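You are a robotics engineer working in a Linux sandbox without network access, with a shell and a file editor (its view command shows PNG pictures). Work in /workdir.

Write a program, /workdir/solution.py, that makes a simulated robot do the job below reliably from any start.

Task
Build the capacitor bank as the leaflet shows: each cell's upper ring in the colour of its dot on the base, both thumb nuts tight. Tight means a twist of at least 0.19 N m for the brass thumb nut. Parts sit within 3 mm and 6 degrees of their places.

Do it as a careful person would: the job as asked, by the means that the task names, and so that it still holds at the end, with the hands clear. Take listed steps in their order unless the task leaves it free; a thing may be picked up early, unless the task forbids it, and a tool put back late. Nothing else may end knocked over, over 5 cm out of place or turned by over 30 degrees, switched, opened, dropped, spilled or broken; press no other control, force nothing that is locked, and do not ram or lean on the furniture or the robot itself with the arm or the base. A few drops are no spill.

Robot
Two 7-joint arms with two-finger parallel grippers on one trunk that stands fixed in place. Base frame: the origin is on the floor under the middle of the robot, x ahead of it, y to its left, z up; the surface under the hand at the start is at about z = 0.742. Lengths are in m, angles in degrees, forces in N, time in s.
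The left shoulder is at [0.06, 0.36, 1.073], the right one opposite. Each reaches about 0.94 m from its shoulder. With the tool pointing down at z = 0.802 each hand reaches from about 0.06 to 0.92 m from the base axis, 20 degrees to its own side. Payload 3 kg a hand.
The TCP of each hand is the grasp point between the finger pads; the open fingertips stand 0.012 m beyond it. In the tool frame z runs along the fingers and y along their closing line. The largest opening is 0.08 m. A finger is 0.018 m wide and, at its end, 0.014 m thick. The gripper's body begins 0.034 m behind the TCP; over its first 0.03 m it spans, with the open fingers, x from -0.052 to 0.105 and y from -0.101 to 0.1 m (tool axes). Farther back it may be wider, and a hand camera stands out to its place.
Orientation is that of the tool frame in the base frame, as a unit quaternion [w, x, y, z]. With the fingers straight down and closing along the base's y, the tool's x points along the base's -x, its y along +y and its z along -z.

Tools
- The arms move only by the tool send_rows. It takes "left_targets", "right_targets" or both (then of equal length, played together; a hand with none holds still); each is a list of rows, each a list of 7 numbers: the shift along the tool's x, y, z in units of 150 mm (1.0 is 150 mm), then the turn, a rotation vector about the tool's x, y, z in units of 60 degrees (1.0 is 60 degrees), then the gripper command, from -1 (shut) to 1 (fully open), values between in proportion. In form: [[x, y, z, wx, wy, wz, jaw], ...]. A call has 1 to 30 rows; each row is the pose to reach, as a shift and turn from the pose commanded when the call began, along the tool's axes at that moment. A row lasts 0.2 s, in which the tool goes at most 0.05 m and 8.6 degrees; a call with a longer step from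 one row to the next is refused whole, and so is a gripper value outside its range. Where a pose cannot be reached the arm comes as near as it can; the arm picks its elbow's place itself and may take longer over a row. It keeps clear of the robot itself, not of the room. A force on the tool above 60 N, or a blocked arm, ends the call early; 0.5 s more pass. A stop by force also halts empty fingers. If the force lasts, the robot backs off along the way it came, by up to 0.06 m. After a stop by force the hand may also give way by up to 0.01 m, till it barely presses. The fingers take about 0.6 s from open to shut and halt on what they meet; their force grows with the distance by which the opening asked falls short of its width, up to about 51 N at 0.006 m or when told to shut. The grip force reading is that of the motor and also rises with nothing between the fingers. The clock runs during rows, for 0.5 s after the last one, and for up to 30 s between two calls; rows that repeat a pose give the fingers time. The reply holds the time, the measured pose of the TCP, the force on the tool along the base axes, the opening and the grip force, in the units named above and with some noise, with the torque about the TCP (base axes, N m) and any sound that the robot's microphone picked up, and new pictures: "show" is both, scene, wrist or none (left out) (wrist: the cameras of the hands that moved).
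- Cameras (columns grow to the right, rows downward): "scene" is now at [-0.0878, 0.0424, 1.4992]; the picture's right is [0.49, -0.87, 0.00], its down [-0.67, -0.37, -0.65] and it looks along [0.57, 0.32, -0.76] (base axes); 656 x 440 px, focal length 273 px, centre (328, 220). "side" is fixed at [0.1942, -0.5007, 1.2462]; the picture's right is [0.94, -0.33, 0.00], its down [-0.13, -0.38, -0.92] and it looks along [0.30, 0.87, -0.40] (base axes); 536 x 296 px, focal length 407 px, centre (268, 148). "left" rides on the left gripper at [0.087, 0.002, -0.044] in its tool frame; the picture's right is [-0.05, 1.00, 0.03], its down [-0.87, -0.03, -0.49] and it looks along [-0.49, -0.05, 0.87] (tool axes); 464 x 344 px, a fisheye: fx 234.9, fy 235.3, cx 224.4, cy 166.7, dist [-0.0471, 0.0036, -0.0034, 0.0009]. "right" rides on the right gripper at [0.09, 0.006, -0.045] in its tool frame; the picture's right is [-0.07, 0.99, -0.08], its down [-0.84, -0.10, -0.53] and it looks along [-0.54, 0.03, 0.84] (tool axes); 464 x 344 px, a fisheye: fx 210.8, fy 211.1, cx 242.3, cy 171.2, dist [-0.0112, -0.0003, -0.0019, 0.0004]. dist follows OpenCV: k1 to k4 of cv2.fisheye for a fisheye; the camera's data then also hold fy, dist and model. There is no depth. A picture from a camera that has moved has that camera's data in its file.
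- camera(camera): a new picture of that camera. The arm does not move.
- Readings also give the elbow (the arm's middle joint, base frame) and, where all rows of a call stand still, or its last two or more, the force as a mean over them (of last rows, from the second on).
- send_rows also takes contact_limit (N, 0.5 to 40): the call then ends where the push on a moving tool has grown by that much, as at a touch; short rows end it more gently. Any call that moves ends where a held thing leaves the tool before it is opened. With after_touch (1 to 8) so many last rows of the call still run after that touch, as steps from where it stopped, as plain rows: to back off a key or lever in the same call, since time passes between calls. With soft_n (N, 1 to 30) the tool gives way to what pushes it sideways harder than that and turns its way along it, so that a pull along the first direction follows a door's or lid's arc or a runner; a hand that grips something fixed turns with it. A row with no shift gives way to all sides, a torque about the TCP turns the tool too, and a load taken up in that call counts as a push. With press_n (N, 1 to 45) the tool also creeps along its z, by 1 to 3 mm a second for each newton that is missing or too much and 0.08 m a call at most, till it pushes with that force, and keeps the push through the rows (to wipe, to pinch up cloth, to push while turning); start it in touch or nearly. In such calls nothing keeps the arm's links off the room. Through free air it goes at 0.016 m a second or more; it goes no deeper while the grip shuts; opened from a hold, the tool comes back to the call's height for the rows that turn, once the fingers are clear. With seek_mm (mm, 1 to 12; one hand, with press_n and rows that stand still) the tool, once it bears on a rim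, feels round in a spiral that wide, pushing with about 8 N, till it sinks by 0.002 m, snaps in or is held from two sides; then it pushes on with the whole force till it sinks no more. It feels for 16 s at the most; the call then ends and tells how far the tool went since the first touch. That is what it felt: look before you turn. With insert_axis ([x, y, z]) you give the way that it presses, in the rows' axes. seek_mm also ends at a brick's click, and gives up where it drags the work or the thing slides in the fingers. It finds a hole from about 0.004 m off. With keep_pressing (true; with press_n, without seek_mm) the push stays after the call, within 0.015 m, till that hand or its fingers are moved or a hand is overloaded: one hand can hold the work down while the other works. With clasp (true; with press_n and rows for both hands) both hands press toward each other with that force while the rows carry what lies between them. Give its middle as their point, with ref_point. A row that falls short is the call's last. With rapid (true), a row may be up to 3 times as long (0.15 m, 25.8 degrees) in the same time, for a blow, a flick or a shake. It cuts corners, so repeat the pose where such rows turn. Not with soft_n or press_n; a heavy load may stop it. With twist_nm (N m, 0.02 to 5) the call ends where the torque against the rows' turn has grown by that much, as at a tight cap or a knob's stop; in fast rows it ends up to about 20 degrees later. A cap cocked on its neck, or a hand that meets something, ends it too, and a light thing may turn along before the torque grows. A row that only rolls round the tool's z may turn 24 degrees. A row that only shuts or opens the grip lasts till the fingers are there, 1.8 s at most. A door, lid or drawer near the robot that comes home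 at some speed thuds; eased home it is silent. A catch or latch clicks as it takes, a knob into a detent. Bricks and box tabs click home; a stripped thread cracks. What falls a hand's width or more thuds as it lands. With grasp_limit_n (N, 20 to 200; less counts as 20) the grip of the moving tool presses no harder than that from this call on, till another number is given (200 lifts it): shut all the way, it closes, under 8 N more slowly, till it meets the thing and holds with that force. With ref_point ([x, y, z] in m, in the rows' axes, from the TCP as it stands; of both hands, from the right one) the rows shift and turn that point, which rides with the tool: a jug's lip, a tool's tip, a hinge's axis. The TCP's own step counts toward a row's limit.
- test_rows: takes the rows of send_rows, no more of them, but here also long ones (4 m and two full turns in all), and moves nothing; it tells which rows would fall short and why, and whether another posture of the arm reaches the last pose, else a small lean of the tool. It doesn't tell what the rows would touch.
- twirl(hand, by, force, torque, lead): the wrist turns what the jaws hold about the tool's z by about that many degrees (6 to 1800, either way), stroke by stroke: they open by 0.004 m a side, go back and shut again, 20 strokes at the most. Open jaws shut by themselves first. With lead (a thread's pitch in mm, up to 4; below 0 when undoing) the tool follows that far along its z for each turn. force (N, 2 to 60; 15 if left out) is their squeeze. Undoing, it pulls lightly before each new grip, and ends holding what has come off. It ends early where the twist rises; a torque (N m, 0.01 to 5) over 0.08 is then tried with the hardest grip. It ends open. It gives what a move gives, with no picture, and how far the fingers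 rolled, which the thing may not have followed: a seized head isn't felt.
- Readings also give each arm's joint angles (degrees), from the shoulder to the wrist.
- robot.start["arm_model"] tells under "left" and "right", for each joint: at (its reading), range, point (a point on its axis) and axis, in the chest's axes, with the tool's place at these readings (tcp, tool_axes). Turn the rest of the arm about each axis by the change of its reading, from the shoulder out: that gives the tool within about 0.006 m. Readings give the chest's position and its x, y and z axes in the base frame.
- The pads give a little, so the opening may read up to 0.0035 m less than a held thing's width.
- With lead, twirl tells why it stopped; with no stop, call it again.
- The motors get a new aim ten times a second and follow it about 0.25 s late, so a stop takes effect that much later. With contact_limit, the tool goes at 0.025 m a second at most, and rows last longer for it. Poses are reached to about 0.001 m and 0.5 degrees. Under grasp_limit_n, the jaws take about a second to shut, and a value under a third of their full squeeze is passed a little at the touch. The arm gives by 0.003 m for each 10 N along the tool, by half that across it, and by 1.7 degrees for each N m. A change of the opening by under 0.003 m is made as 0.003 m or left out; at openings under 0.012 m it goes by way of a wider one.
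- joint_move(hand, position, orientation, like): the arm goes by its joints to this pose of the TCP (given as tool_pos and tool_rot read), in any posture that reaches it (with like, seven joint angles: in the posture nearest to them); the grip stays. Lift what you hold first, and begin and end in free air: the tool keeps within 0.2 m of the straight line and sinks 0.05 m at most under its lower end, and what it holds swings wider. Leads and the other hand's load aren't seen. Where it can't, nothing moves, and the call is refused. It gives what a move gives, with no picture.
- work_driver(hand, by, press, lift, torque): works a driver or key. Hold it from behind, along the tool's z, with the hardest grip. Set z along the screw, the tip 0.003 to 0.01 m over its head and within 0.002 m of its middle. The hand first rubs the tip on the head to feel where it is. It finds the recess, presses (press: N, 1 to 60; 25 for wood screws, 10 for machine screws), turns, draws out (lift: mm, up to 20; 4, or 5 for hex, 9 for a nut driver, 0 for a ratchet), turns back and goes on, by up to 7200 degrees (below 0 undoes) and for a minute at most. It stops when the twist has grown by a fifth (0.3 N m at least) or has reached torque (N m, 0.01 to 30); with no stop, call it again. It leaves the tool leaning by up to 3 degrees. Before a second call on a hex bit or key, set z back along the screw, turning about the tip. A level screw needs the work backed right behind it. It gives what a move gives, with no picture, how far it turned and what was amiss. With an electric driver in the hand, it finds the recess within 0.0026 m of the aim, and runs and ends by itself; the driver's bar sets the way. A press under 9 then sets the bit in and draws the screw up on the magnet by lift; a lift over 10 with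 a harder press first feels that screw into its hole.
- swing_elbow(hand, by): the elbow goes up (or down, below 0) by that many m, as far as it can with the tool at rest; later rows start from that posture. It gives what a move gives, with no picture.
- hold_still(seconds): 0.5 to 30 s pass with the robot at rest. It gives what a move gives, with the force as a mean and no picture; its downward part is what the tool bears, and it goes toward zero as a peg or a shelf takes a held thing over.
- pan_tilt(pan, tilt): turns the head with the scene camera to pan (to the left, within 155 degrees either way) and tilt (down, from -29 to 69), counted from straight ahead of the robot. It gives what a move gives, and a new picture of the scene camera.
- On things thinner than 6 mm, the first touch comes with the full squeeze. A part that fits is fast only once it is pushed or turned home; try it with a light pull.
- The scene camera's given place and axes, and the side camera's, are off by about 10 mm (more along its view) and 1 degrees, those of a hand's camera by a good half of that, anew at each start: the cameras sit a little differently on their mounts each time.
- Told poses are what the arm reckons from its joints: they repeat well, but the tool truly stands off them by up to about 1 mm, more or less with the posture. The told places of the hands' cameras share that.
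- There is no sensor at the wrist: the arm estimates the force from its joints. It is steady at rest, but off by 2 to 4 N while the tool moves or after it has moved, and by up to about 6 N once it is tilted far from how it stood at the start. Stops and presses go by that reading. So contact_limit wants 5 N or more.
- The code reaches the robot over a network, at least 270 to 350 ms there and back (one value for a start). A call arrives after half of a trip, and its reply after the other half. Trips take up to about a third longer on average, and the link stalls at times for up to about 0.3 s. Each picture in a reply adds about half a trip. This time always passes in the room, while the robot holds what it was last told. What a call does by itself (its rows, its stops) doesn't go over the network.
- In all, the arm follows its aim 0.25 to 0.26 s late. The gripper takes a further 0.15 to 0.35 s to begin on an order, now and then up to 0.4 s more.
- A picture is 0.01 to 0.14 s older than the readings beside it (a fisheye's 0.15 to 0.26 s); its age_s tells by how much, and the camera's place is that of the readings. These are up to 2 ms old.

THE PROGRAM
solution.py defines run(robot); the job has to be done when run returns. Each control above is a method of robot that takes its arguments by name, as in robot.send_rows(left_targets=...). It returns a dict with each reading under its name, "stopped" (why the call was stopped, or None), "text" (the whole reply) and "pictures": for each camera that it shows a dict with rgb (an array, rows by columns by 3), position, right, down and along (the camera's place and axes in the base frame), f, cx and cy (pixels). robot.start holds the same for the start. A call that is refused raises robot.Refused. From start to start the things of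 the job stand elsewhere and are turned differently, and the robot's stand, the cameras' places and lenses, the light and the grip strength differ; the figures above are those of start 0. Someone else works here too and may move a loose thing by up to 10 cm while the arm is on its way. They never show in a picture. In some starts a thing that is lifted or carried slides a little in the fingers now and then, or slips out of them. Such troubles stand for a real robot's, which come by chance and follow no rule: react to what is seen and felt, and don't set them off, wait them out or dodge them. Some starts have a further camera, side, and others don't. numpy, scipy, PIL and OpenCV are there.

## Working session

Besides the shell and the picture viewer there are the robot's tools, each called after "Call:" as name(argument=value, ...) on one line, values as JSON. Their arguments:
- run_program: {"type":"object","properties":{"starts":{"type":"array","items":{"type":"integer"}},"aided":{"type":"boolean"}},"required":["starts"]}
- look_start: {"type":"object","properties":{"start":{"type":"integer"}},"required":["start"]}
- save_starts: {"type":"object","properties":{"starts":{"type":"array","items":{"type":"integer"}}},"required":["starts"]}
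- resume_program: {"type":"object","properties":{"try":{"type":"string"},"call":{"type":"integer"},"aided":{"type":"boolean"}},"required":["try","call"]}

Start 0 reads:
clock: 0.0
left_tool_pos: [0.3617, 0.4049, 1.0774]
left_tool_rot: [0.002, 0.002, 1.0, -0.001]
left_force: [0.0, 0.0, 0.0]
left_moment: [0.0, 0.0, 0.0]
left_grip_width: 0.08
left_grip_force: 0.0
left_joint angles: [-6.9, -46.1, -1.4, 158.1, -1.0, 67.8, -7.7]
left_elbow: [-0.1091, 0.3422, 1.3522]
right_tool_pos: [0.6008, 0.018, 1.0614]
right_tool_rot: [0.0, 0.0, 1.0, 0.0]
right_force: [0.0, 0.0, 0.0]
right_moment: [0.0, 0.0, 0.0]
right_grip_width: 0.08
right_grip_force: 0.0
right_joint angles: [30.7, 20.1, 5.0, 92.8, -1.8, 67.2, 36.1]
right_elbow: [0.216, -0.2588, 1.341]
chest position: [0.0, 0.0, 1.073]
chest axes: [[1.0, 0.0, 0.0], [0.0, 1.0, 0.0], [0.0, 0.0, 1.0]]
head pan, tilt: [29.1, 49.6]
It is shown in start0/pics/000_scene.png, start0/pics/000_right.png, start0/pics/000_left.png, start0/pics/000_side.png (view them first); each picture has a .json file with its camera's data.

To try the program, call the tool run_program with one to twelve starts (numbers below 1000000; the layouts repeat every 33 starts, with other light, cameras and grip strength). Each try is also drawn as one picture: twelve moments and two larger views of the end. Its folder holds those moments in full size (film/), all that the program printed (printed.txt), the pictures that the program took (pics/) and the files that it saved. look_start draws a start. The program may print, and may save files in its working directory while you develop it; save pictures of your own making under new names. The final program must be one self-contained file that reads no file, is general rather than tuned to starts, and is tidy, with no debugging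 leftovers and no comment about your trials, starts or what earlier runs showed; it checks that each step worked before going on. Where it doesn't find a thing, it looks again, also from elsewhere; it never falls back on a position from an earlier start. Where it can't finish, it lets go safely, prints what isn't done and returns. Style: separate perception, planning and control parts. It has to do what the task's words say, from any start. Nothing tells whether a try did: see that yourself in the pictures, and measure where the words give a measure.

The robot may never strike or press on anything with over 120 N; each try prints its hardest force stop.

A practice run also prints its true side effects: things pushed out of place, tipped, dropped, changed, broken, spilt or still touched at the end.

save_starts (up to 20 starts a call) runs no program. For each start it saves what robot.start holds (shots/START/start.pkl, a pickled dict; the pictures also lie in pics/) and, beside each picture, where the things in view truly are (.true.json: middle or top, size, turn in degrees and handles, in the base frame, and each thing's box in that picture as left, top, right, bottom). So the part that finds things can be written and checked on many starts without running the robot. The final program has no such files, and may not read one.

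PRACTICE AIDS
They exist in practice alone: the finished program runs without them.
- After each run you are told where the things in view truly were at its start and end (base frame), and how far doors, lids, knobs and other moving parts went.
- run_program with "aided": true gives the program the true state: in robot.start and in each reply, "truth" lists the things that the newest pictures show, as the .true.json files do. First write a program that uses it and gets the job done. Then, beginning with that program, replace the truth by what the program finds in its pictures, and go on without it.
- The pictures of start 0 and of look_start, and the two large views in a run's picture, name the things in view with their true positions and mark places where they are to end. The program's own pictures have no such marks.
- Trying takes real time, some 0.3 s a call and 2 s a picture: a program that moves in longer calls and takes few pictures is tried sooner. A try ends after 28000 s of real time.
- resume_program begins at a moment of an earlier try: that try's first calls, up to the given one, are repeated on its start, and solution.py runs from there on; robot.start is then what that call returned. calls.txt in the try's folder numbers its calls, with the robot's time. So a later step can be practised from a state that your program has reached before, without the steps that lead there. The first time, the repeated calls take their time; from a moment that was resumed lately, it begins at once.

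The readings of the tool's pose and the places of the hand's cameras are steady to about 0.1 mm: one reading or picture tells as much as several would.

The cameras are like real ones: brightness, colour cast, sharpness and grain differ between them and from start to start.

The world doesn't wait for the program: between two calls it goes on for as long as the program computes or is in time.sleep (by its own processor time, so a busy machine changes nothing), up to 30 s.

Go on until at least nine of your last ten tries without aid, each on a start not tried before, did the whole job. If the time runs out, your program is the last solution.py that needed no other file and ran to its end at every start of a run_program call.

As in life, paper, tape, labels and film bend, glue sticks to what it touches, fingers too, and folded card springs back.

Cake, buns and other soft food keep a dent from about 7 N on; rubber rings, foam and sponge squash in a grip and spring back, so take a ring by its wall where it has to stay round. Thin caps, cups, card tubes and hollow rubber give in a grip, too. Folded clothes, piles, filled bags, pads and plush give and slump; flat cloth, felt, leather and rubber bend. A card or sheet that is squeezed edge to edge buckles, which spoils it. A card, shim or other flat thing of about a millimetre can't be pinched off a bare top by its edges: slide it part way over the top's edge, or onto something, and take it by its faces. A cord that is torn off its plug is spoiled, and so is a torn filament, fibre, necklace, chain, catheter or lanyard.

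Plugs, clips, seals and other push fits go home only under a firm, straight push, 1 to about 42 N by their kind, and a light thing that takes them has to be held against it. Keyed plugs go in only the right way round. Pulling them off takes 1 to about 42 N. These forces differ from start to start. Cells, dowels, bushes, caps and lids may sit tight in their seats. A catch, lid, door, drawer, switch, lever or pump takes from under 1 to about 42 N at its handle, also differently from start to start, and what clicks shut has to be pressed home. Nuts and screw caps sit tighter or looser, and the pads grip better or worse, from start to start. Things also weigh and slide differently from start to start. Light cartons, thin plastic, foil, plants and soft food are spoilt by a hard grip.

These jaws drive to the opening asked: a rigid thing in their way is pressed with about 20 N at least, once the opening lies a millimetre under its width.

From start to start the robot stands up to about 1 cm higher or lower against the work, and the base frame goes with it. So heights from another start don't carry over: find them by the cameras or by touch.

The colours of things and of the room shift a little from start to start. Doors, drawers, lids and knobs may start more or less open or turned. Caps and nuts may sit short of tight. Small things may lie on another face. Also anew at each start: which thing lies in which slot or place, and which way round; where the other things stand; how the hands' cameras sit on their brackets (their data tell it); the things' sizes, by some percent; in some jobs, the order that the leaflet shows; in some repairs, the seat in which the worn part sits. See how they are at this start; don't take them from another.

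```bash
cd /workdir; ls -laR . | head -50; for f in start0/pics/*.json; do echo $f; cat $f; echo; done; nproc; free -g; python3 -c "import cv2, scipy, numpy; print(cv2.__version__, scipy.__version__, numpy.__version__)"
```

```text
.:
total 16
drwxr-xr-x  4 agent agent 4096 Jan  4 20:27 .
drwxr-xr-x 22 root  root  4096 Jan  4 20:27 ..
drwxr-xr-x  2 agent agent 4096 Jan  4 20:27 pics
drwxr-xr-x  3 agent agent 4096 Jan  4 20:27 start0

./pics:
total 8
drwxr-xr-x 2 agent agent 4096 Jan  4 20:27 .
drwxr-xr-x 4 agent agent 4096 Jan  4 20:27 ..

./start0:
total 12
drwxr-xr-x 3 agent agent 4096 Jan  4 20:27 .
drwxr-xr-x 4 agent agent 4096 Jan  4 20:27 ..
drwxr-xr-x 2 agent agent 4096 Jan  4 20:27 pics

./start0/pics:
total 1208
drwxr-xr-x 2 agent agent   4096 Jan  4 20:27 .
drwxr-xr-x 3 agent agent   4096 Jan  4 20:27 ..
-rw-r--r-- 1 agent agent    276 Jan  1  1970 000_left.json
-rw-r--r-- 1 agent agent 284701 Jan  1  1970 000_left.png
-rw-r--r-- 1 agent agent    275 Jan  1  1970 000_right.json
-rw-r--r-- 1 agent agent 260932 Jan  1  1970 000_right.png
-rw-r--r-- 1 agent agent    197 Jan  1  1970 000_scene.json
-rw-r--r-- 1 agent agent 417861 Jan  1  1970 000_scene.png
-rw-r--r-- 1 agent agent    199 Jan  1  1970 000_side.json
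-rw-r--r-- 1 agent agent 239713 Jan  1  1970 000_side.png
start0/pics/000_left.json
{"position": [0.275, 0.4069, 1.1215], "right": [0.0523, 0.9983, -0.0276], "down": [0.8688, -0.0318, 0.4943], "along": [0.4925, -0.0498, -0.8688], "f": 234.9, "cx": 224.4, "cy": 166.7, "fy": 235.3, "dist": [-0.0471, 0.0036, -0.0034, 0.0009], "model": "fisheye", "age_s": 0.187}
start0/pics/000_right.json
{"position": [0.5104, 0.0242, 1.1056], "right": [0.0678, 0.9944, 0.0805], "down": [0.8408, -0.1004, 0.5319], "along": [0.5371, 0.0316, -0.8429], "f": 210.8, "cx": 242.3, "cy": 171.2, "fy": 211.1, "dist": [-0.0112, -0.0003, -0.0019, 0.0004], "model": "fisheye", "age_s": 0.19}
start0/pics/000_scene.json
{"position": [-0.0878, 0.0424, 1.4992], "right": [0.4862, -0.8739, 0.0], "down": [-0.6651, -0.37, -0.6487], "along": [0.5669, 0.3154, -0.7611], "f": 272.9, "cx": 328.0, "cy": 220.0, "age_s": 0.108}
start0/pics/000_side.json
{"position": [0.1942, -0.5007, 1.2462], "right": [0.9436, -0.3311, 0.0], "down": [-0.1319, -0.3759, -0.9172], "along": [0.3037, 0.8655, -0.3984], "f": 406.6, "cx": 268.0, "cy": 148.0, "age_s": 0.103}
2
               total        used        free      shared  buff/cache   available
Mem:               3           0           3           0           0           3
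Swap:              0           0           0
4.12.0 1.16.1 2.3.5
```

View /workdir/start0/pics/000_scene.png

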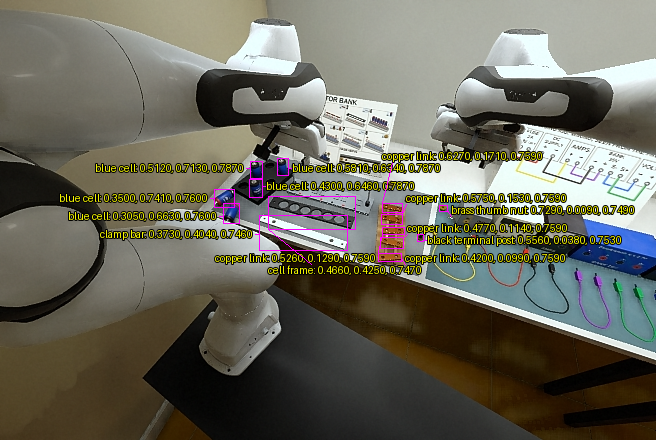

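View /workdir/start0/pics/000_right.png

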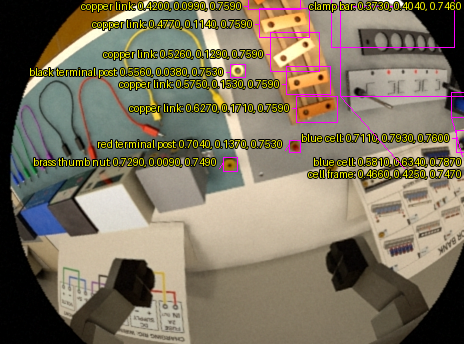

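View /workdir/start0/pics/000_left.png

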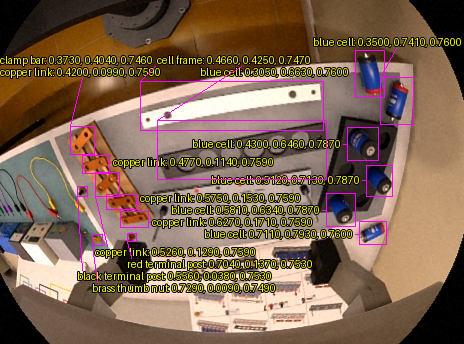

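View /workdir/start0/pics/000_side.png

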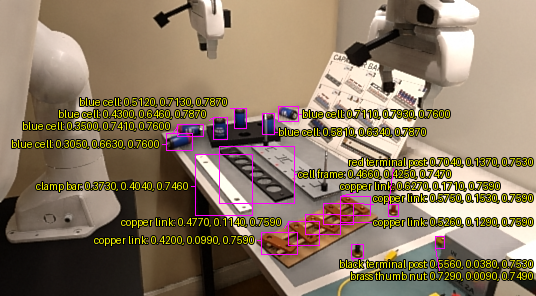

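Call:
save_starts(starts=[0,1,2,3,4,5,6,7,8,9,10,11,12,13,14,15,16,17,18,19])

```text
shots/0: start.pkl, pics/000_scene.true.json, pics/000_right.true.json, pics/000_left.true.json, pics/000_side.true.json
shots/1: start.pkl, pics/000_scene.true.json, pics/000_right.true.json, pics/000_left.true.json, pics/000_side.true.json
shots/2: start.pkl, pics/000_scene.true.json, pics/000_right.true.json, pics/000_left.true.json, pics/000_side.true.json
shots/3: start.pkl, pics/000_scene.true.json, pics/000_right.true.json, pics/000_left.true.json, pics/000_side.true.json
shots/4: start.pkl, pics/000_scene.true.json, pics/000_right.true.json, pics/000_left.true.json, pics/000_side.true.json
shots/5: start.pkl, pics/000_scene.true.json, pics/000_right.true.json, pics/000_left.true.json, pics/000_side.true.json
shots/6: start.pkl, pics/000_scene.true.json, pics/000_right.true.json, pics/000_left.true.json, pics/000_side.true.json
shots/7: start.pkl, pics/000_scene.true.json, pics/000_right.true.json, pics/000_left.true.json, pics/000_side.true.json
shots/8: start.pkl, pics/000_scene.true.json, pics/000_right.true.json, pics/000_left.true.json, pics/000_side.true.json
shots/9: start.pkl, pics/000_scene.true.json, pics/000_right.true.json, pics/000_left.true.json, pics/000_side.true.json
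shots/10: start.pkl, pics/000_scene.true.json, pics/000_right.true.json, pics/000_left.true.json, pics/000_side.true.json
shots/11: start.pkl, pics/000_scene.true.json, pics/000_right.true.json, pics/000_left.true.json, pics/000_side.true.json
shots/12: start.pkl, pics/000_scene.true.json, pics/000_right.true.json, pics/000_left.true.json, pics/000_side.true.json
shots/13: start.pkl, pics/000_scene.true.json, pics/000_right.true.json, pics/000_left.true.json, pics/000_side.true.json
shots/14: start.pkl, pics/000_scene.true.json, pics/000_right.true.json, pics/000_left.true.json, pics/000_side.true.json
shots/15: start.pkl, pics/000_scene.true.json, pics/000_right.true.json, pics/000_left.true.json, pics/000_side.true.json
shots/16: start.pkl, pics/000_scene.true.json, pics/000_right.true.json, pics/000_left.true.json, pics/000_side.true.json
shots/17: start.pkl, pics/000_scene.true.json, pics/000_right.true.json, pics/000_left.true.json, pics/000_side.true.json
shots/18: start.pkl, pics/000_scene.true.json, pics/000_right.true.json, pics/000_left.true.json, pics/000_side.true.json
shots/19: start.pkl, pics/000_scene.true.json, pics/000_right.true.json, pics/000_left.true.json, pics/000_side.true.json
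```

Call:
save_starts(starts=[20,21,22,23,24,25,26,27,28,29,30,31,32])

```text
shots/20: start.pkl, pics/000_scene.true.json, pics/000_right.true.json, pics/000_left.true.json, pics/000_side.true.json
shots/21: start.pkl, pics/000_scene.true.json, pics/000_right.true.json, pics/000_left.true.json, pics/000_side.true.json
shots/22: start.pkl, pics/000_scene.true.json, pics/000_right.true.json, pics/000_left.true.json, pics/000_side.true.json
shots/23: start.pkl, pics/000_scene.true.json, pics/000_right.true.json, pics/000_left.true.json, pics/000_side.true.json
shots/24: start.pkl, pics/000_scene.true.json, pics/000_right.true.json, pics/000_left.true.json, pics/000_side.true.json
shots/25: start.pkl, pics/000_scene.true.json, pics/000_right.true.json, pics/000_left.true.json, pics/000_side.true.json
shots/26: start.pkl, pics/000_scene.true.json, pics/000_right.true.json, pics/000_left.true.json, pics/000_side.true.json
shots/27: start.pkl, pics/000_scene.true.json, pics/000_right.true.json, pics/000_left.true.json, pics/000_side.true.json
shots/28: start.pkl, pics/000_scene.true.json, pics/000_right.true.json, pics/000_left.true.json, pics/000_side.true.json
shots/29: start.pkl, pics/000_scene.true.json, pics/000_right.true.json, pics/000_left.true.json, pics/000_side.true.json
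shots/30: start.pkl, pics/000_scene.true.json, pics/000_right.true.json, pics/000_left.true.json, pics/000_side.true.json
shots/31: start.pkl, pics/000_scene.true.json, pics/000_right.true.json, pics/000_left.true.json, pics/000_side.true.json
shots/32: start.pkl, pics/000_scene.true.json, pics/000_right.true.json, pics/000_left.true.json, pics/000_side.true.json
```

```bash
cd /workdir; ls shots/0 shots/0/pics; cat shots/0/pics/000_left.true.json; echo; python3 -c "
import pickle
s=pickle.load(open('shots/0/start.pkl','rb'))
for k,v in s.items():
    if k=='pictures':
        for c,p in v.items(): print(c,{a:(b if a!='rgb' else b.shape) for a,b in p.items()})
    else: print(k,':',v)
"
```

```text
shots/0:
pics
start.pkl

shots/0/pics:
000_left.json
000_left.png
000_left.true.json
000_right.json
000_right.png
000_right.true.json
000_scene.json
000_scene.png
000_scene.true.json
000_side.json
000_side.png
000_side.true.json
{"time_s": 0.0, "things": [{"name": "blue cell", "centre": [0.35, 0.741, 0.76], "size": [0.037, 0.037, 0.082], "yaw": -99.0, "tilt": 90, "foot_top_z": [0.739, 0.781], "box": [380, 77, 413, 124]}, {"name": "blue cell", "centre": [0.43, 0.646, 0.787], "size": [0.037, 0.037, 0.082], "yaw": 152.0, "tilt": 180, "foot_top_z": [0.746, 0.828], "box": [347, 127, 378, 160]}, {"name": "blue cell", "centre": [0.512, 0.713, 0.787], "size": [0.037, 0.037, 0.082], "yaw": -89.0, "tilt": 180, "foot_top_z": [0.746, 0.828], "box": [366, 165, 392, 196]}, {"name": "blue cell", "centre": [0.305, 0.663, 0.76], "size": [0.037, 0.037, 0.082], "yaw": 112.0, "tilt": 90, "foot_top_z": [0.739, 0.781], "box": [355, 50, 384, 97]}, {"name": "blue cell", "centre": [0.711, 0.793, 0.76], "size": [0.037, 0.037, 0.082], "yaw": -157.0, "tilt": 90, "foot_top_z": [0.739, 0.781], "box": [359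, 221, 386, 244]}, {"name": "blue cell", "centre": [0.581, 0.634, 0.787], "size": [0.037, 0.037, 0.082], "yaw": 38.0, "tilt": 180, "foot_top_z": [0.746, 0.828], "box": [326, 193, 355, 226]}, {"name": "copper link", "centre": [0.42, 0.099, 0.759], "size": [0.072, 0.021, 0.006], "yaw": -55.0, "tilt": 0, "foot_top_z": [0.756, 0.763], "box": [70, 126, 94, 154]}, {"name": "copper link", "centre": [0.477, 0.114, 0.759], "size": [0.072, 0.021, 0.006], "yaw": 104.0, "tilt": 0, "foot_top_z": [0.756, 0.763], "box": [82, 155, 109, 173]}, {"name": "copper link", "centre": [0.526, 0.129, 0.759], "size": [0.072, 0.021, 0.006], "yaw": 122.0, "tilt": 0, "foot_top_z": [0.756, 0.763], "box": [95, 172, 119, 196]}, {"name": "copper link", "centre": [0.575, 0.153, 0.759], "size": [0.072, 0.021, 0.006], "yaw": -77.0, "tilt": 0, "foot_top_z": [0.756, 0.763], "box": [106, 194, 136, 209]}, {"name": "copper link", "centre": [0.627, 0.171, 0.759], "size": [0.072, 0.021, 0.006], "yaw": -76.0, "tilt": 0, "foot_top_z": [0.756, 0.763], "box": [120, 211, 148, 227]}, {"name": "cell frame", "centre": [0.466, 0.425, 0.747], "size": [0.324, 0.053, 0.009], "yaw": -79.0, "tilt": 0, "foot_top_z": [0.742, 0.751], "box": [157, 120, 326, 179]}, {"name": "clamp bar", "centre": [0.373, 0.404, 0.746], "size": [0.324, 0.029, 0.008], "yaw": -82.0, "tilt": 0, "foot_top_z": [0.742, 0.75], "box": [140, 81, 323, 130]}, {"name": "red terminal post", "centre": [0.704, 0.137, 0.753], "size": [0.021, 0.021, 0.023], "yaw": -123.0, "tilt": 0, "foot_top_z": [0.742, 0.765], "box": [127, 233, 136, 241]}, {"name": "black terminal post", "centre": [0.556, 0.038, 0.753], "size": [0.021, 0.021, 0.023], "yaw": 2.0, "tilt": 0, "foot_top_z": [0.742, 0.765], "box": [77, 186, 87, 196]}, {"name": "brass thumb nut", "centre": [0.729, 0.009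, 0.749], "size": [0.027, 0.027, 0.014], "yaw": 135.0, "tilt": 0, "foot_top_z": [0.742, 0.756], "box": [92, 234, 102, 245]}]}
stopped : None
text : clock: 0.0
left_tool_pos: [0.3617, 0.4049, 1.0774]
left_tool_rot: [0.002, 0.002, 1.0, -0.001]
left_force: [0.0, 0.0, 0.0]
left_moment: [0.0, 0.0, 0.0]
left_grip_width: 0.08
left_grip_force: 0.0
left_joint angles: [-6.9, -46.1, -1.4, 158.1, -1.0, 67.8, -7.7]
left_elbow: [-0.1091, 0.3422, 1.3522]
right_tool_pos: [0.6008, 0.018, 1.0614]
right_tool_rot: [0.0, 0.0, 1.0, 0.0]
right_force: [0.0, 0.0, 0.0]
right_moment: [0.0, 0.0, 0.0]
right_grip_width: 0.08
right_grip_force: 0.0
right_joint angles: [30.7, 20.1, 5.0, 92.8, -1.8, 67.2, 36.1]
right_elbow: [0.216, -0.2588, 1.341]
chest position: [0.0, 0.0, 1.073]
chest axes: [[1.0, 0.0, 0.0], [0.0, 1.0, 0.0], [0.0, 0.0, 1.0]]
head pan, tilt: [29.1, 49.6]
clock : 0.0
left_tool_pos : [0.3617, 0.4049, 1.0774]
left_tool_rot : [0.002, 0.002, 1.0, -0.001]
left_force : [0.0, 0.0, 0.0]
left_moment : [0.0, 0.0, 0.0]
left_grip_width : 0.08
left_grip_force : 0.0
left_joint angles : [-6.9, -46.1, -1.4, 158.1, -1.0, 67.8, -7.7]
left_elbow : [-0.1091, 0.3422, 1.3522]
right_tool_pos : [0.6008, 0.018, 1.0614]
right_tool_rot : [0.0, 0.0, 1.0, 0.0]
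right_force : [0.0, 0.0, 0.0]
right_moment : [0.0, 0.0, 0.0]
right_grip_width : 0.08
right_grip_force : 0.0
right_joint angles : [30.7, 20.1, 5.0, 92.8, -1.8, 67.2, 36.1]
right_elbow : [0.216, -0.2588, 1.341]
chest position : [0.0, 0.0, 1.073]
chest axes : [[1.0, 0.0, 0.0], [0.0, 1.0, 0.0], [0.0, 0.0, 1.0]]
head pan, tilt : [29.1, 49.6]
scene {'position': array([-0.0878,  0.0424,  1.4992]), 'right': array([ 0.4862, -0.8739,  0.    ]), 'down': array([-0.6651, -0.37  , -0.6487]), 'along': array([ 0.5669,  0.3154, -0.7611]), 'f': 272.9, 'cx': 328.0, 'cy': 220.0, 'age_s': 0.108, 'rgb': (440, 656, 3)}
right {'position': array([0.5104, 0.0242, 1.1056]), 'right': array([0.0678, 0.9944, 0.0805]), 'down': array([ 0.8408, -0.1004,  0.5319]), 'along': array([ 0.5371,  0.0316, -0.8429]), 'f': 210.8, 'cx': 242.3, 'cy': 171.2, 'fy': 211.1, 'dist': array([-0.0112, -0.0003, -0.0019,  0.0004]), 'model': 'fisheye', 'age_s': 0.19, 'rgb': (344, 464, 3)}
left {'position': array([0.275 , 0.4069, 1.1215]), 'right': array([ 0.0523,  0.9983, -0.0276]), 'down': array([ 0.8688, -0.0318,  0.4943]), 'along': array([ 0.4925, -0.0498, -0.8688]), 'f': 234.9, 'cx': 224.4, 'cy': 166.7, 'fy': 235.3, 'dist': array([-0.0471,  0.0036, -0.0034,  0.0009]), 'model': 'fisheye', 'age_s': 0.187, 'rgb': (344, 464, 3)}
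side {'position': array([ 0.1942, -0.5007,  1.2462]), 'right': array([ 0.9436, -0.3311,  0.    ]), 'down': array([-0.1319, -0.3759, -0.9172]), 'along': array([ 0.3037,  0.8655, -0.3984]), 'f': 406.6, 'cx': 268.0, 'cy': 148.0, 'age_s': 0.103, 'rgb': (296, 536, 3)}
arm_model : {'left': {'at': [-6.91, -46.1, -1.44, 158.09, -1.0, 67.82, -7.74], 'range': [[-164.0, 164.0], [-99.0, 99.0], [-164.0, 164.0], [6.0, 174.0], [-164.0, 164.0], [-33.0, 179.0], [-209.0, 119.0]], 'point': [[0.06, 0.36, 0.0], [0.06, 0.36, 0.0], [-0.166, 0.3326, 0.2191], [-0.1095, 0.3416, 0.2786], [0.2739, 0.3936, 0.2112], [0.2739, 0.3936, 0.2112], [0.3615, 0.405, 0.1044]], 'axis': [[0.0, 0.0, -1.0], [-0.1203, 0.9927, 0.0], [0.7153, 0.0867, -0.6935], [-0.1376, 0.9903, -0.0182], [-0.9193, -0.1209, 0.3747], [-0.1312, 0.9914, -0.002], [-0.0033, 0.0016, 1.0]], 'slides': [False, False, False, False, False, False, False], 'tcp': [0.3618, 0.4048, 0.0044], 'tool_axes': [[-1.0, 0.0035, -0.0033], [0.0035, 1.0, -0.0016], [0.0033, -0.0016, -1.0]]}, 'right': {'at': [30.7, 20.12, 4.98, 92.79, -1.83, 67.16, 36.08], 'range': [[-164.0, 164.0], [-99.0, 99.0], [-164.0, 164.0], [6.0, 174.0], [-164.0, 164.0], [-33.0, 179.0], [-209.0, 119.0]], 'point': [[0.06, -0.36, 0.0], [0.06, -0.36, 0.0], [0.1535, -0.3045, 0.2967], [0.2162, -0.2589, 0.2684], [0.5296, -0.0338, 0.1954], [0.5296, -0.0338, 0.1954], [0.6007, 0.0181, 0.0884]], 'axis': [[0.0, 0.0, 1.0], [-0.5106, 0.8598, 0.0], [0.2958, 0.1757, 0.9389], [-0.5786, 0.815, 0.0298], [0.7447, 0.5429, -0.3881], [-0.589, 0.8081, 0.0003], [-0.0002, 0.0003, -1.0]], 'slides': [False, False, False, False, False, False, False], 'tcp': [0.6007, 0.0181, -0.0116], 'tool_axes': [[-1.0, -0.0001, 0.0002], [-0.0001, 1.0, 0.0003], [-0.0002, 0.0003, -1.0]]}}
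```

```bash
cd /workdir; mkdir -p v; python3 -c "
import cv2
for c in ['left','scene','side','right']:
    im=cv2.imread(f'shots/0/pics/000_{c}.png'); cv2.imwrite(f'v/s0_{c}.png',cv2.resize(im,None,fx=3,fy=3,interpolation=cv2.INTER_CUBIC))
"
```

```text
(no output)
```

View /workdir/v/s0_left.png

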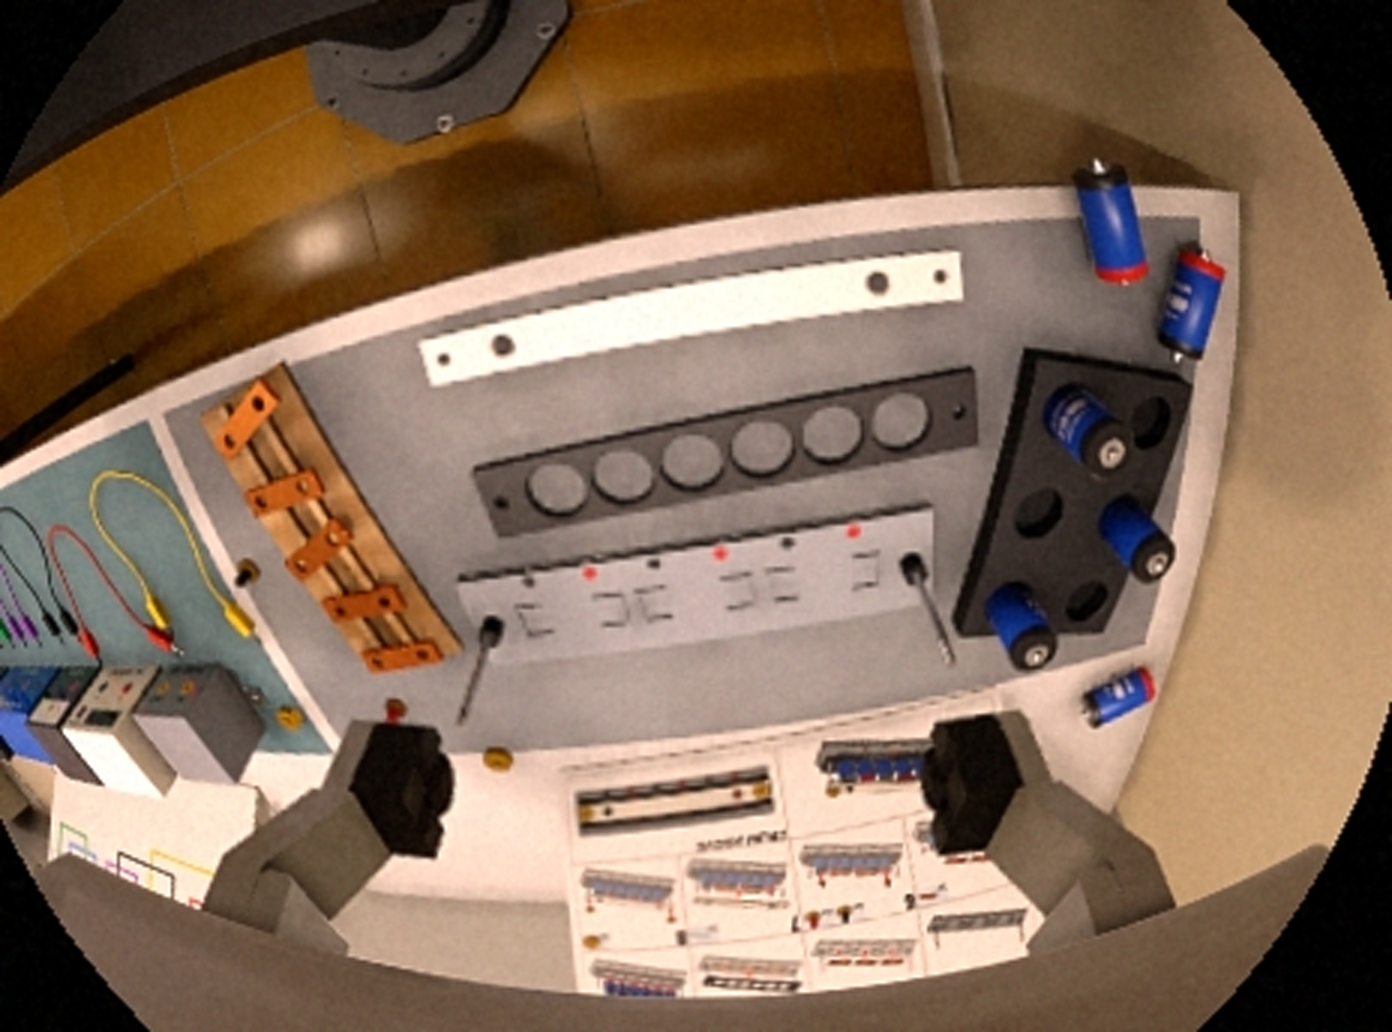

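View /workdir/v/s0_scene.png

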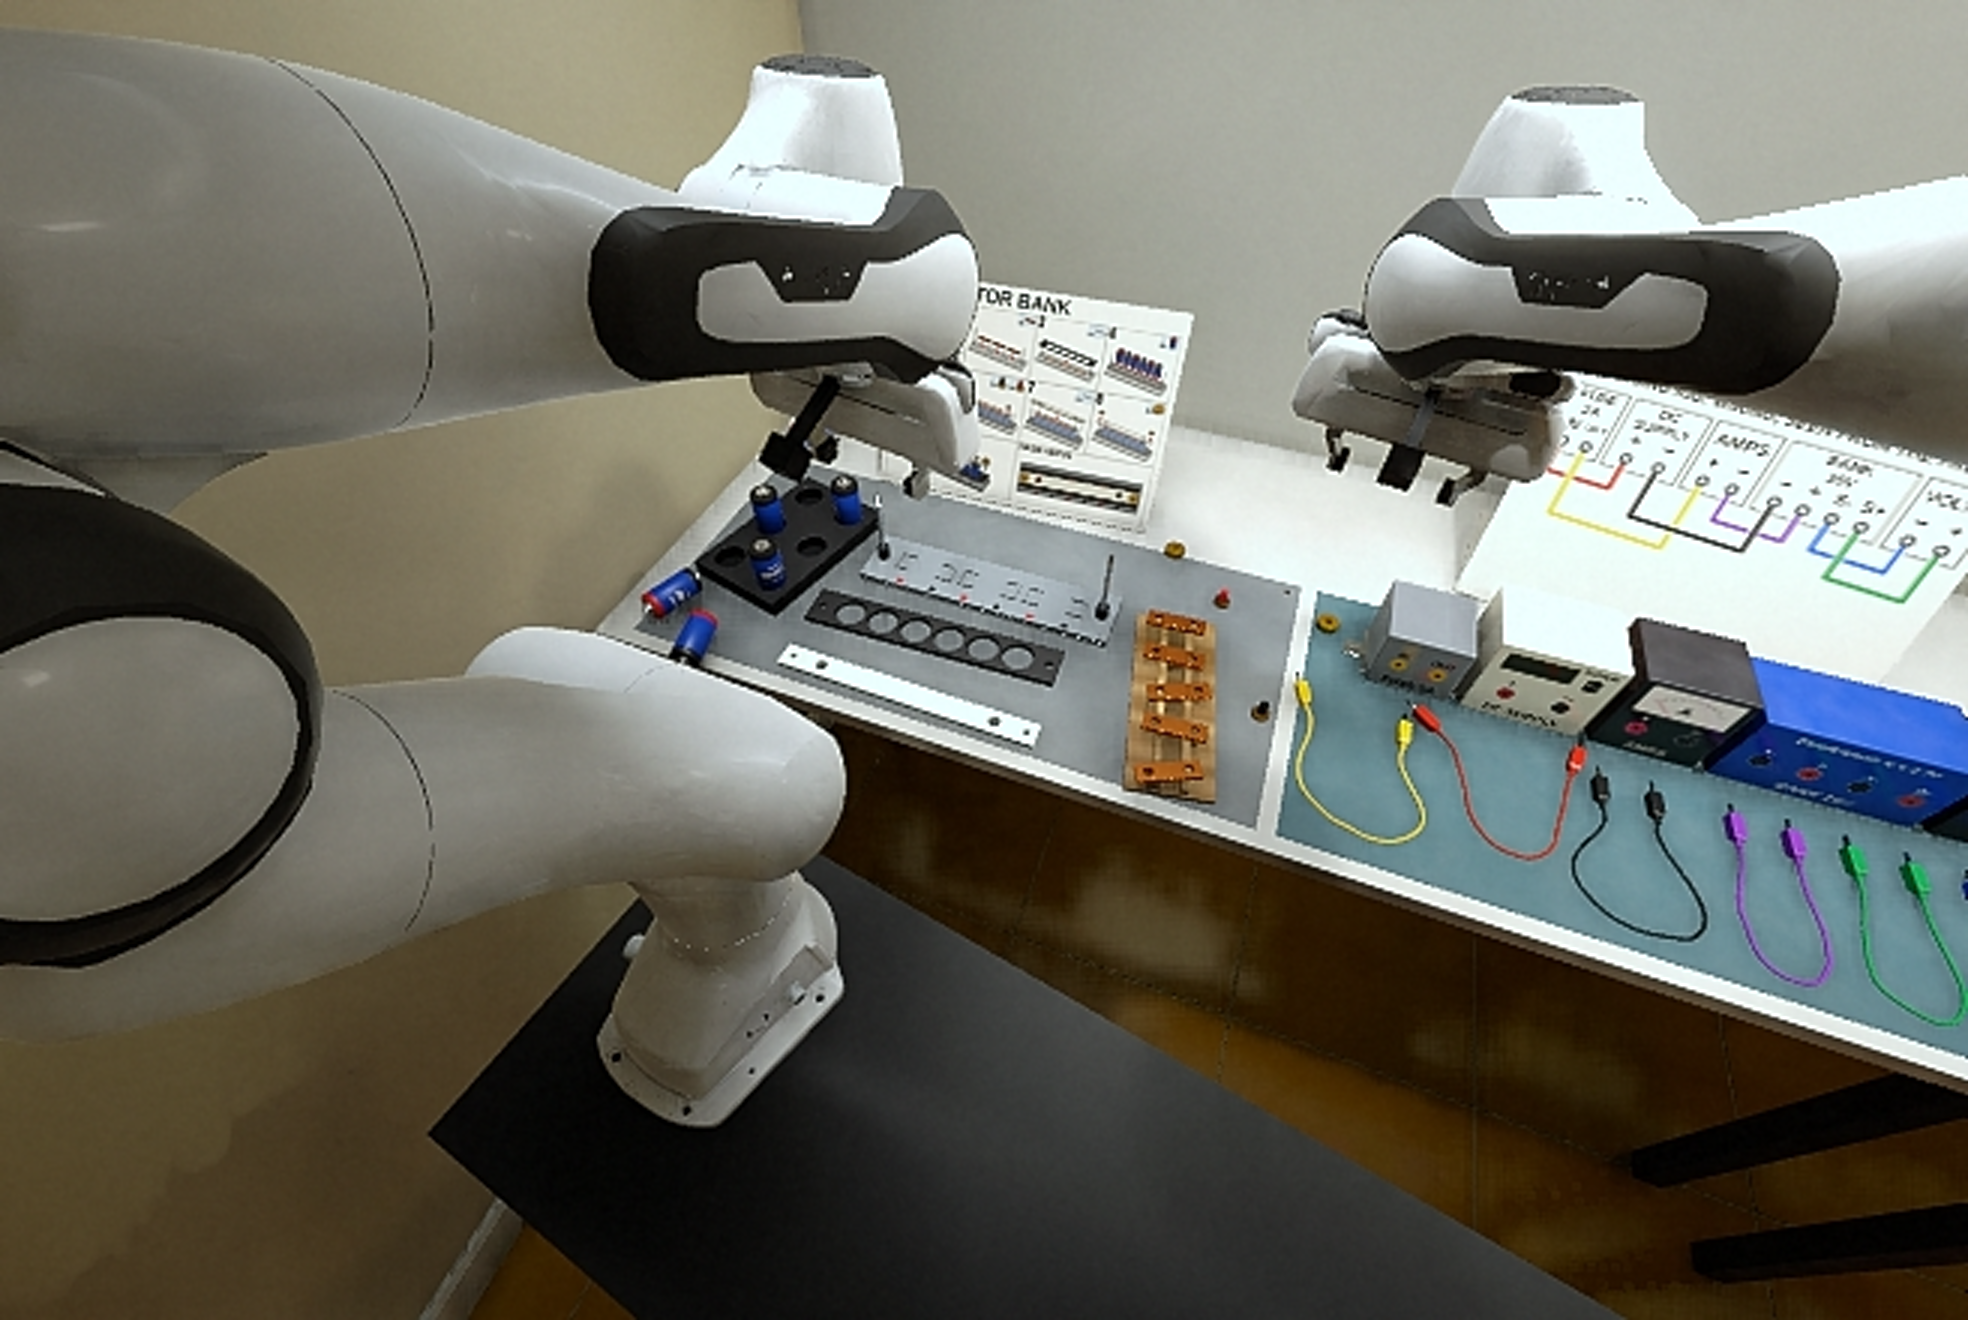

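View /workdir/v/s0_side.png

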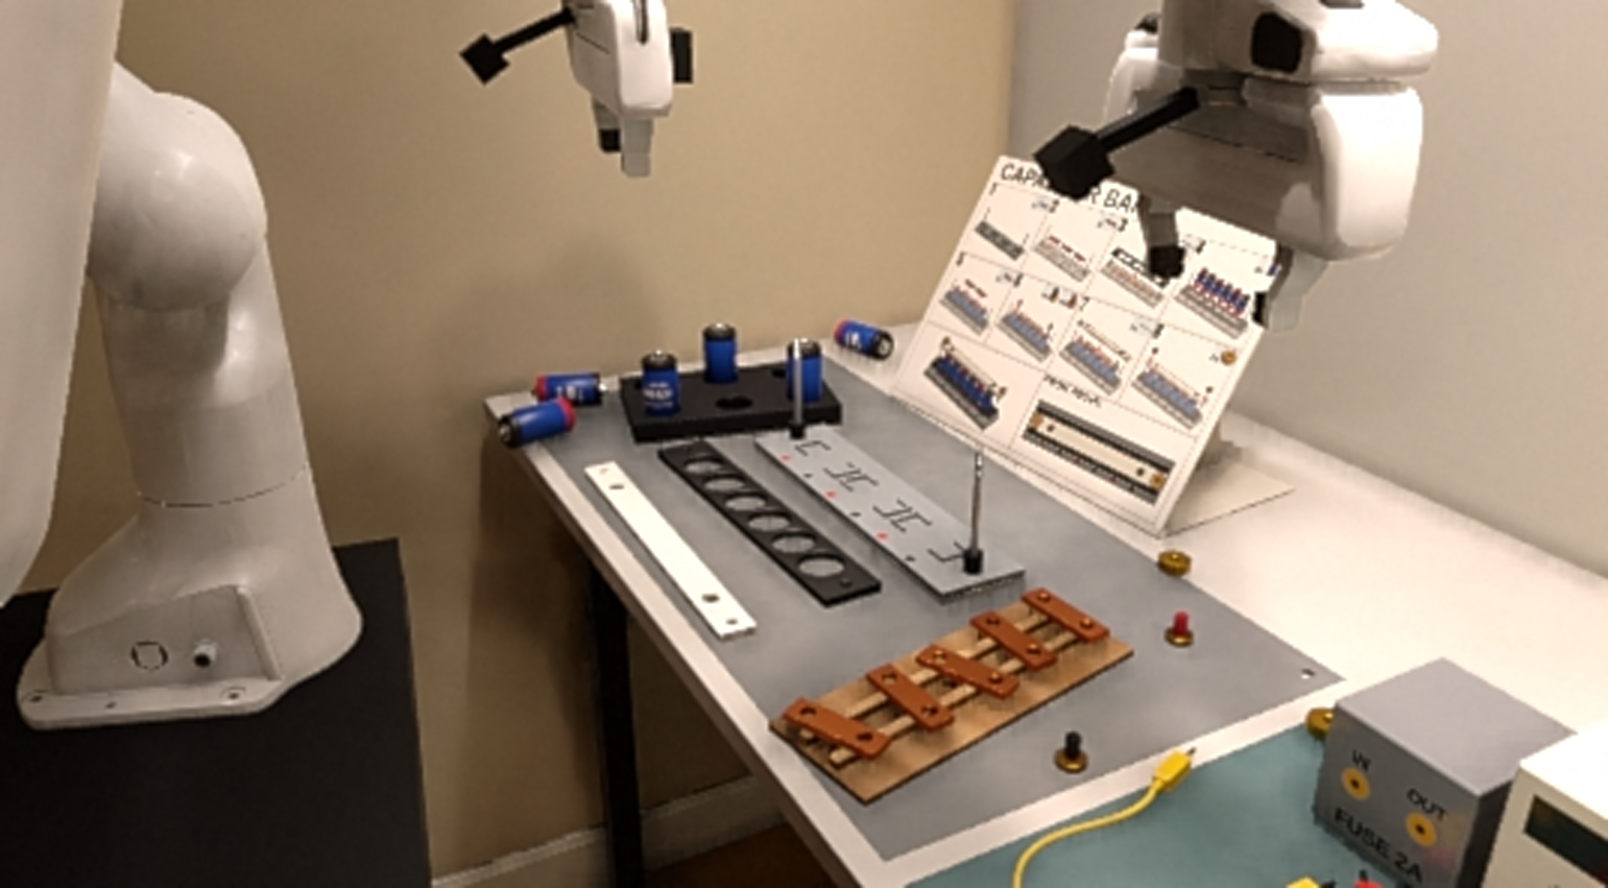

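```bash
cd /workdir; python3 -c "
import cv2, numpy as np
for k in range(3):
    ims=[]
    for s in range(k*12,min(33,k*12+12)):
        im=cv2.imread(f'shots/{s}/pics/000_scene.png')[90:330,130:490]
        im=cv2.resize(im,None,fx=1.4,fy=1.4,interpolation=cv2.INTER_CUBIC)
        cv2.putText(im,str(s),(5,25),0,0.9,(0,255,255),2); ims.append(im)
    while len(ims)<12: ims.append(ims[0]*0)
    cv2.imwrite(f'v/scenes{k}.png',np.vstack([np.hstack(ims[i*4:i*4+4]) for i in range(3)]))
"
python3 - <<'E'
import json,glob,pickle
for s in range(33):
    th={}
    for f in glob.glob(f'/workdir/shots/{s}/pics/*.true.json'):
        for t in json.load(open(f))['things']:
            th[(t['name'],tuple(t['centre']))]=t
    st=pickle.load(open(f'/workdir/shots/{s}/start.pkl','rb'))
    print(s,len(th),st['left_tool_pos'],st['right_tool_pos'],st['head pan, tilt'],list(st['pictures']))
    if s<2:
        for k,t in sorted(th.items()): print('   ',{a:b for a,b in t.items() if a!='box'})
E
```

```text
0 16 [0.3617, 0.4049, 1.0774] [0.6008, 0.018, 1.0614] [29.1, 49.6] ['scene', 'right', 'left', 'side']
    {'name': 'black terminal post', 'centre': [0.556, 0.038, 0.753], 'size': [0.021, 0.021, 0.023], 'yaw': 2.0, 'tilt': 0, 'foot_top_z': [0.742, 0.765]}
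    {'name': 'blue cell', 'centre': [0.305, 0.663, 0.76], 'size': [0.037, 0.037, 0.082], 'yaw': 112.0, 'tilt': 90, 'foot_top_z': [0.739, 0.781]}
    {'name': 'blue cell', 'centre': [0.35, 0.741, 0.76], 'size': [0.037, 0.037, 0.082], 'yaw': -99.0, 'tilt': 90, 'foot_top_z': [0.739, 0.781]}
    {'name': 'blue cell', 'centre': [0.43, 0.646, 0.787], 'size': [0.037, 0.037, 0.082], 'yaw': 152.0, 'tilt': 180, 'foot_top_z': [0.746, 0.828]}
    {'name': 'blue cell', 'centre': [0.512, 0.713, 0.787], 'size': [0.037, 0.037, 0.082], 'yaw': -89.0, 'tilt': 180, 'foot_top_z': [0.746, 0.828]}
    {'name': 'blue cell', 'centre': [0.581, 0.634, 0.787], 'size': [0.037, 0.037, 0.082], 'yaw': 38.0, 'tilt': 180, 'foot_top_z': [0.746, 0.828]}
    {'name': 'blue cell', 'centre': [0.711, 0.793, 0.76], 'size': [0.037, 0.037, 0.082], 'yaw': -157.0, 'tilt': 90, 'foot_top_z': [0.739, 0.781]}
    {'name': 'brass thumb nut', 'centre': [0.729, 0.009, 0.749], 'size': [0.027, 0.027, 0.014], 'yaw': 135.0, 'tilt': 0, 'foot_top_z': [0.742, 0.756]}
    {'name': 'cell frame', 'centre': [0.466, 0.425, 0.747], 'size': [0.324, 0.053, 0.009], 'yaw': -79.0, 'tilt': 0, 'foot_top_z': [0.742, 0.751]}
    {'name': 'clamp bar', 'centre': [0.373, 0.404, 0.746], 'size': [0.324, 0.029, 0.008], 'yaw': -82.0, 'tilt': 0, 'foot_top_z': [0.742, 0.75]}
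    {'name': 'copper link', 'centre': [0.42, 0.099, 0.759], 'size': [0.072, 0.021, 0.006], 'yaw': -55.0, 'tilt': 0, 'foot_top_z': [0.756, 0.763]}
    {'name': 'copper link', 'centre': [0.477, 0.114, 0.759], 'size': [0.072, 0.021, 0.006], 'yaw': 104.0, 'tilt': 0, 'foot_top_z': [0.756, 0.763]}
    {'name': 'copper link', 'centre': [0.526, 0.129, 0.759], 'size': [0.072, 0.021, 0.006], 'yaw': 122.0, 'tilt': 0, 'foot_top_z': [0.756, 0.763]}
    {'name': 'copper link', 'centre': [0.575, 0.153, 0.759], 'size': [0.072, 0.021, 0.006], 'yaw': -77.0, 'tilt': 0, 'foot_top_z': [0.756, 0.763]}
    {'name': 'copper link', 'centre': [0.627, 0.171, 0.759], 'size': [0.072, 0.021, 0.006], 'yaw': -76.0, 'tilt': 0, 'foot_top_z': [0.756, 0.763]}
    {'name': 'red terminal post', 'centre': [0.704, 0.137, 0.753], 'size': [0.021, 0.021, 0.023], 'yaw': -123.0, 'tilt': 0, 'foot_top_z': [0.742, 0.765]}
1 16 [0.5288, 0.2561, 1.0238] [0.5279, -0.254, 1.0313] [8.8, 48.0] ['scene', 'right', 'left', 'side']
    {'name': 'black terminal post', 'centre': [0.717, -0.271, 0.741], 'size': [0.019, 0.019, 0.021], 'yaw': 12.0, 'tilt': 0, 'foot_top_z': [0.73, 0.751]}
    {'name': 'blue cell', 'centre': [0.59, 0.248, 0.771], 'size': [0.033, 0.033, 0.074], 'yaw': 171.0, 'tilt': 180, 'foot_top_z': [0.734, 0.808]}
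    {'name': 'blue cell', 'centre': [0.608, 0.421, 0.747], 'size': [0.033, 0.033, 0.074], 'yaw': -142.0, 'tilt': 90, 'foot_top_z': [0.728, 0.766]}
    {'name': 'blue cell', 'centre': [0.651, 0.322, 0.771], 'size': [0.033, 0.033, 0.074], 'yaw': 172.0, 'tilt': 180, 'foot_top_z': [0.734, 0.808]}
    {'name': 'blue cell', 'centre': [0.72, 0.42, 0.747], 'size': [0.033, 0.033, 0.074], 'yaw': 130.0, 'tilt': 90, 'foot_top_z': [0.728, 0.766]}
    {'name': 'blue cell', 'centre': [0.726, 0.263, 0.771], 'size': [0.033, 0.033, 0.074], 'yaw': 14.0, 'tilt': 180, 'foot_top_z': [0.734, 0.808]}
    {'name': 'blue cell', 'centre': [0.833, 0.329, 0.747], 'size': [0.033, 0.033, 0.074], 'yaw': -127.0, 'tilt': 90, 'foot_top_z': [0.728, 0.766]}
    {'name': 'brass thumb nut', 'centre': [0.452, -0.303, 0.736], 'size': [0.025, 0.025, 0.012], 'yaw': -117.0, 'tilt': 0, 'foot_top_z': [0.73, 0.743]}
    {'name': 'cell frame', 'centre': [0.481, 0.064, 0.735], 'size': [0.293, 0.048, 0.009], 'yaw': 73.0, 'tilt': 0, 'foot_top_z': [0.73, 0.739]}
    {'name': 'clamp bar', 'centre': [0.546, 0.04, 0.734], 'size': [0.293, 0.027, 0.008], 'yaw': 79.0, 'tilt': 0, 'foot_top_z': [0.73, 0.738]}
    {'name': 'copper link', 'centre': [0.443, -0.172, 0.747], 'size': [0.065, 0.019, 0.006], 'yaw': -104.0, 'tilt': 0, 'foot_top_z': [0.744, 0.75]}
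    {'name': 'copper link', 'centre': [0.488, -0.185, 0.747], 'size': [0.065, 0.019, 0.006], 'yaw': -104.0, 'tilt': 0, 'foot_top_z': [0.744, 0.75]}
    {'name': 'copper link', 'centre': [0.533, -0.202, 0.747], 'size': [0.065, 0.019, 0.006], 'yaw': 81.0, 'tilt': 0, 'foot_top_z': [0.744, 0.75]}
    {'name': 'copper link', 'centre': [0.586, -0.21, 0.747], 'size': [0.065, 0.019, 0.006], 'yaw': -82.0, 'tilt': 0, 'foot_top_z': [0.744, 0.75]}
    {'name': 'copper link', 'centre': [0.626, -0.22, 0.747], 'size': [0.065, 0.019, 0.006], 'yaw': 97.0, 'tilt': 0, 'foot_top_z': [0.744, 0.75]}
    {'name': 'red terminal post', 'centre': [0.698, -0.058, 0.741], 'size': [0.019, 0.019, 0.021], 'yaw': -80.0, 'tilt': 0, 'foot_top_z': [0.73, 0.751]}
2 16 [0.5418, 0.2704, 1.0418] [0.4981, -0.167, 1.0827] [-0.2, 49.5] ['scene', 'right', 'left', 'side']
3 16 [0.5391, 0.2143, 1.0861] [0.5717, -0.2526, 1.0381] [5.2, 48.1] ['scene', 'right', 'left', 'side']
4 16 [0.5706, 0.301, 1.0562] [0.6481, -0.1447, 1.0822] [1.6, 50.7] ['scene', 'right', 'left', 'side']
5 16 [0.5591, 0.3784, 1.0712] [0.582, -0.1795, 1.0854] [12.6, 52.4] ['scene', 'right', 'left', 'side']
6 16 [0.3389, 0.476, 1.0797] [0.4095, 0.0377, 1.0813] [22.6, 46.3] ['scene', 'right', 'left', 'side']
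7 16 [0.5241, 0.1393, 1.0414] [0.5774, -0.3302, 1.0942] [-9.2, 46.2] ['scene', 'right', 'left', 'side']
8 16 [0.443, 0.519, 1.0625] [0.6243, 0.0285, 1.0086] [28.4, 51.7] ['scene', 'right', 'left', 'side']
9 16 [0.3765, 0.5306, 1.0497] [0.4807, 0.0645, 1.0289] [23.6, 46.7] ['scene', 'right', 'left', 'side']
10 16 [0.5459, 0.3995, 0.9789] [0.4066, -0.0602, 1.0654] [12.8, 46.0] ['scene', 'right', 'left', 'side']
11 16 [0.4673, 0.4172, 1.0662] [0.4821, -0.0534, 1.0285] [17.3, 50.4] ['scene', 'right', 'left', 'side']
12 16 [0.5606, 0.1549, 1.0164] [0.5521, -0.2803, 1.0495] [-1.6, 49.3] ['scene', 'right', 'left', 'side']
13 16 [0.5384, 0.196, 1.033] [0.5896, -0.2089, 1.0163] [5.0, 47.0] ['scene', 'right', 'left', 'side']
14 16 [0.4652, 0.2278, 1.0691] [0.6069, -0.2159, 0.9924] [3.4, 51.1] ['scene', 'right', 'left', 'side']
15 16 [0.4343, 0.278, 1.0156] [0.6618, -0.2138, 1.0873] [-0.2, 53.2] ['scene', 'right', 'left', 'side']
16 16 [0.4427, 0.3881, 1.0818] [0.5992, -0.1439, 0.9945] [12.0, 43.7] ['scene', 'right', 'left', 'side']
17 16 [0.5505, 0.3334, 0.9894] [0.5188, -0.1538, 1.0757] [7.9, 47.9] ['scene', 'right', 'left', 'side']
18 16 [0.6145, 0.2311, 1.057] [0.5715, -0.3171, 0.9907] [2.3, 49.6] ['scene', 'right', 'left', 'side']
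19 16 [0.4987, 0.4539, 1.0314] [0.597, -0.0284, 0.9725] [12.9, 51.7] ['scene', 'right', 'left', 'side']
20 16 [0.4067, 0.4978, 1.0036] [0.5699, 0.0195, 1.0105] [30.9, 48.0] ['scene', 'right', 'left', 'side']
21 16 [0.4297, 0.393, 0.9882] [0.4781, -0.0821, 1.0559] [13.0, 46.0] ['scene', 'right', 'left', 'side']
22 16 [0.4517, 0.2698, 1.0628] [0.6704, -0.1821, 1.0798] [13.1, 49.5] ['scene', 'right', 'left', 'side']
23 16 [0.6071, 0.3331, 1.0485] [0.533, -0.1947, 1.0072] [4.7, 47.7] ['scene', 'right', 'left', 'side']
24 16 [0.5636, 0.411, 1.028] [0.648, -0.1608, 1.0892] [6.9, 54.8] ['scene', 'right', 'left', 'side']
25 16 [0.416, 0.4232, 1.0536] [0.409, -0.0368, 1.0923] [12.8, 47.3] ['scene', 'right', 'left', 'side']
26 16 [0.4304, 0.4541, 1.0441] [0.5144, 0.0323, 1.0537] [15.8, 52.6] ['scene', 'right', 'left', 'side']
27 16 [0.6091, 0.2893, 0.9989] [0.5714, -0.2322, 0.9959] [6.7, 46.3] ['scene', 'right', 'left', 'side']
28 16 [0.4783, 0.2148, 1.0323] [0.5946, -0.1749, 1.0242] [2.5, 43.4] ['scene', 'right', 'left', 'side']
29 16 [0.5122, 0.2924, 1.0176] [0.5316, -0.1699, 1.0042] [11.7, 51.4] ['scene', 'right', 'left', 'side']
30 16 [0.4289, 0.4548, 1.0409] [0.4069, -0.0559, 1.0629] [26.3, 50.1] ['scene', 'right', 'left', 'side']
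31 16 [0.5391, 0.2633, 1.0157] [0.5776, -0.2425, 1.0475] [7.1, 52.6] ['scene', 'right', 'left', 'side']
32 16 [0.4982, 0.2874, 1.0836] [0.409, -0.0361, 1.0541] [11.3, 49.6] ['scene', 'right', 'left', 'side']
```

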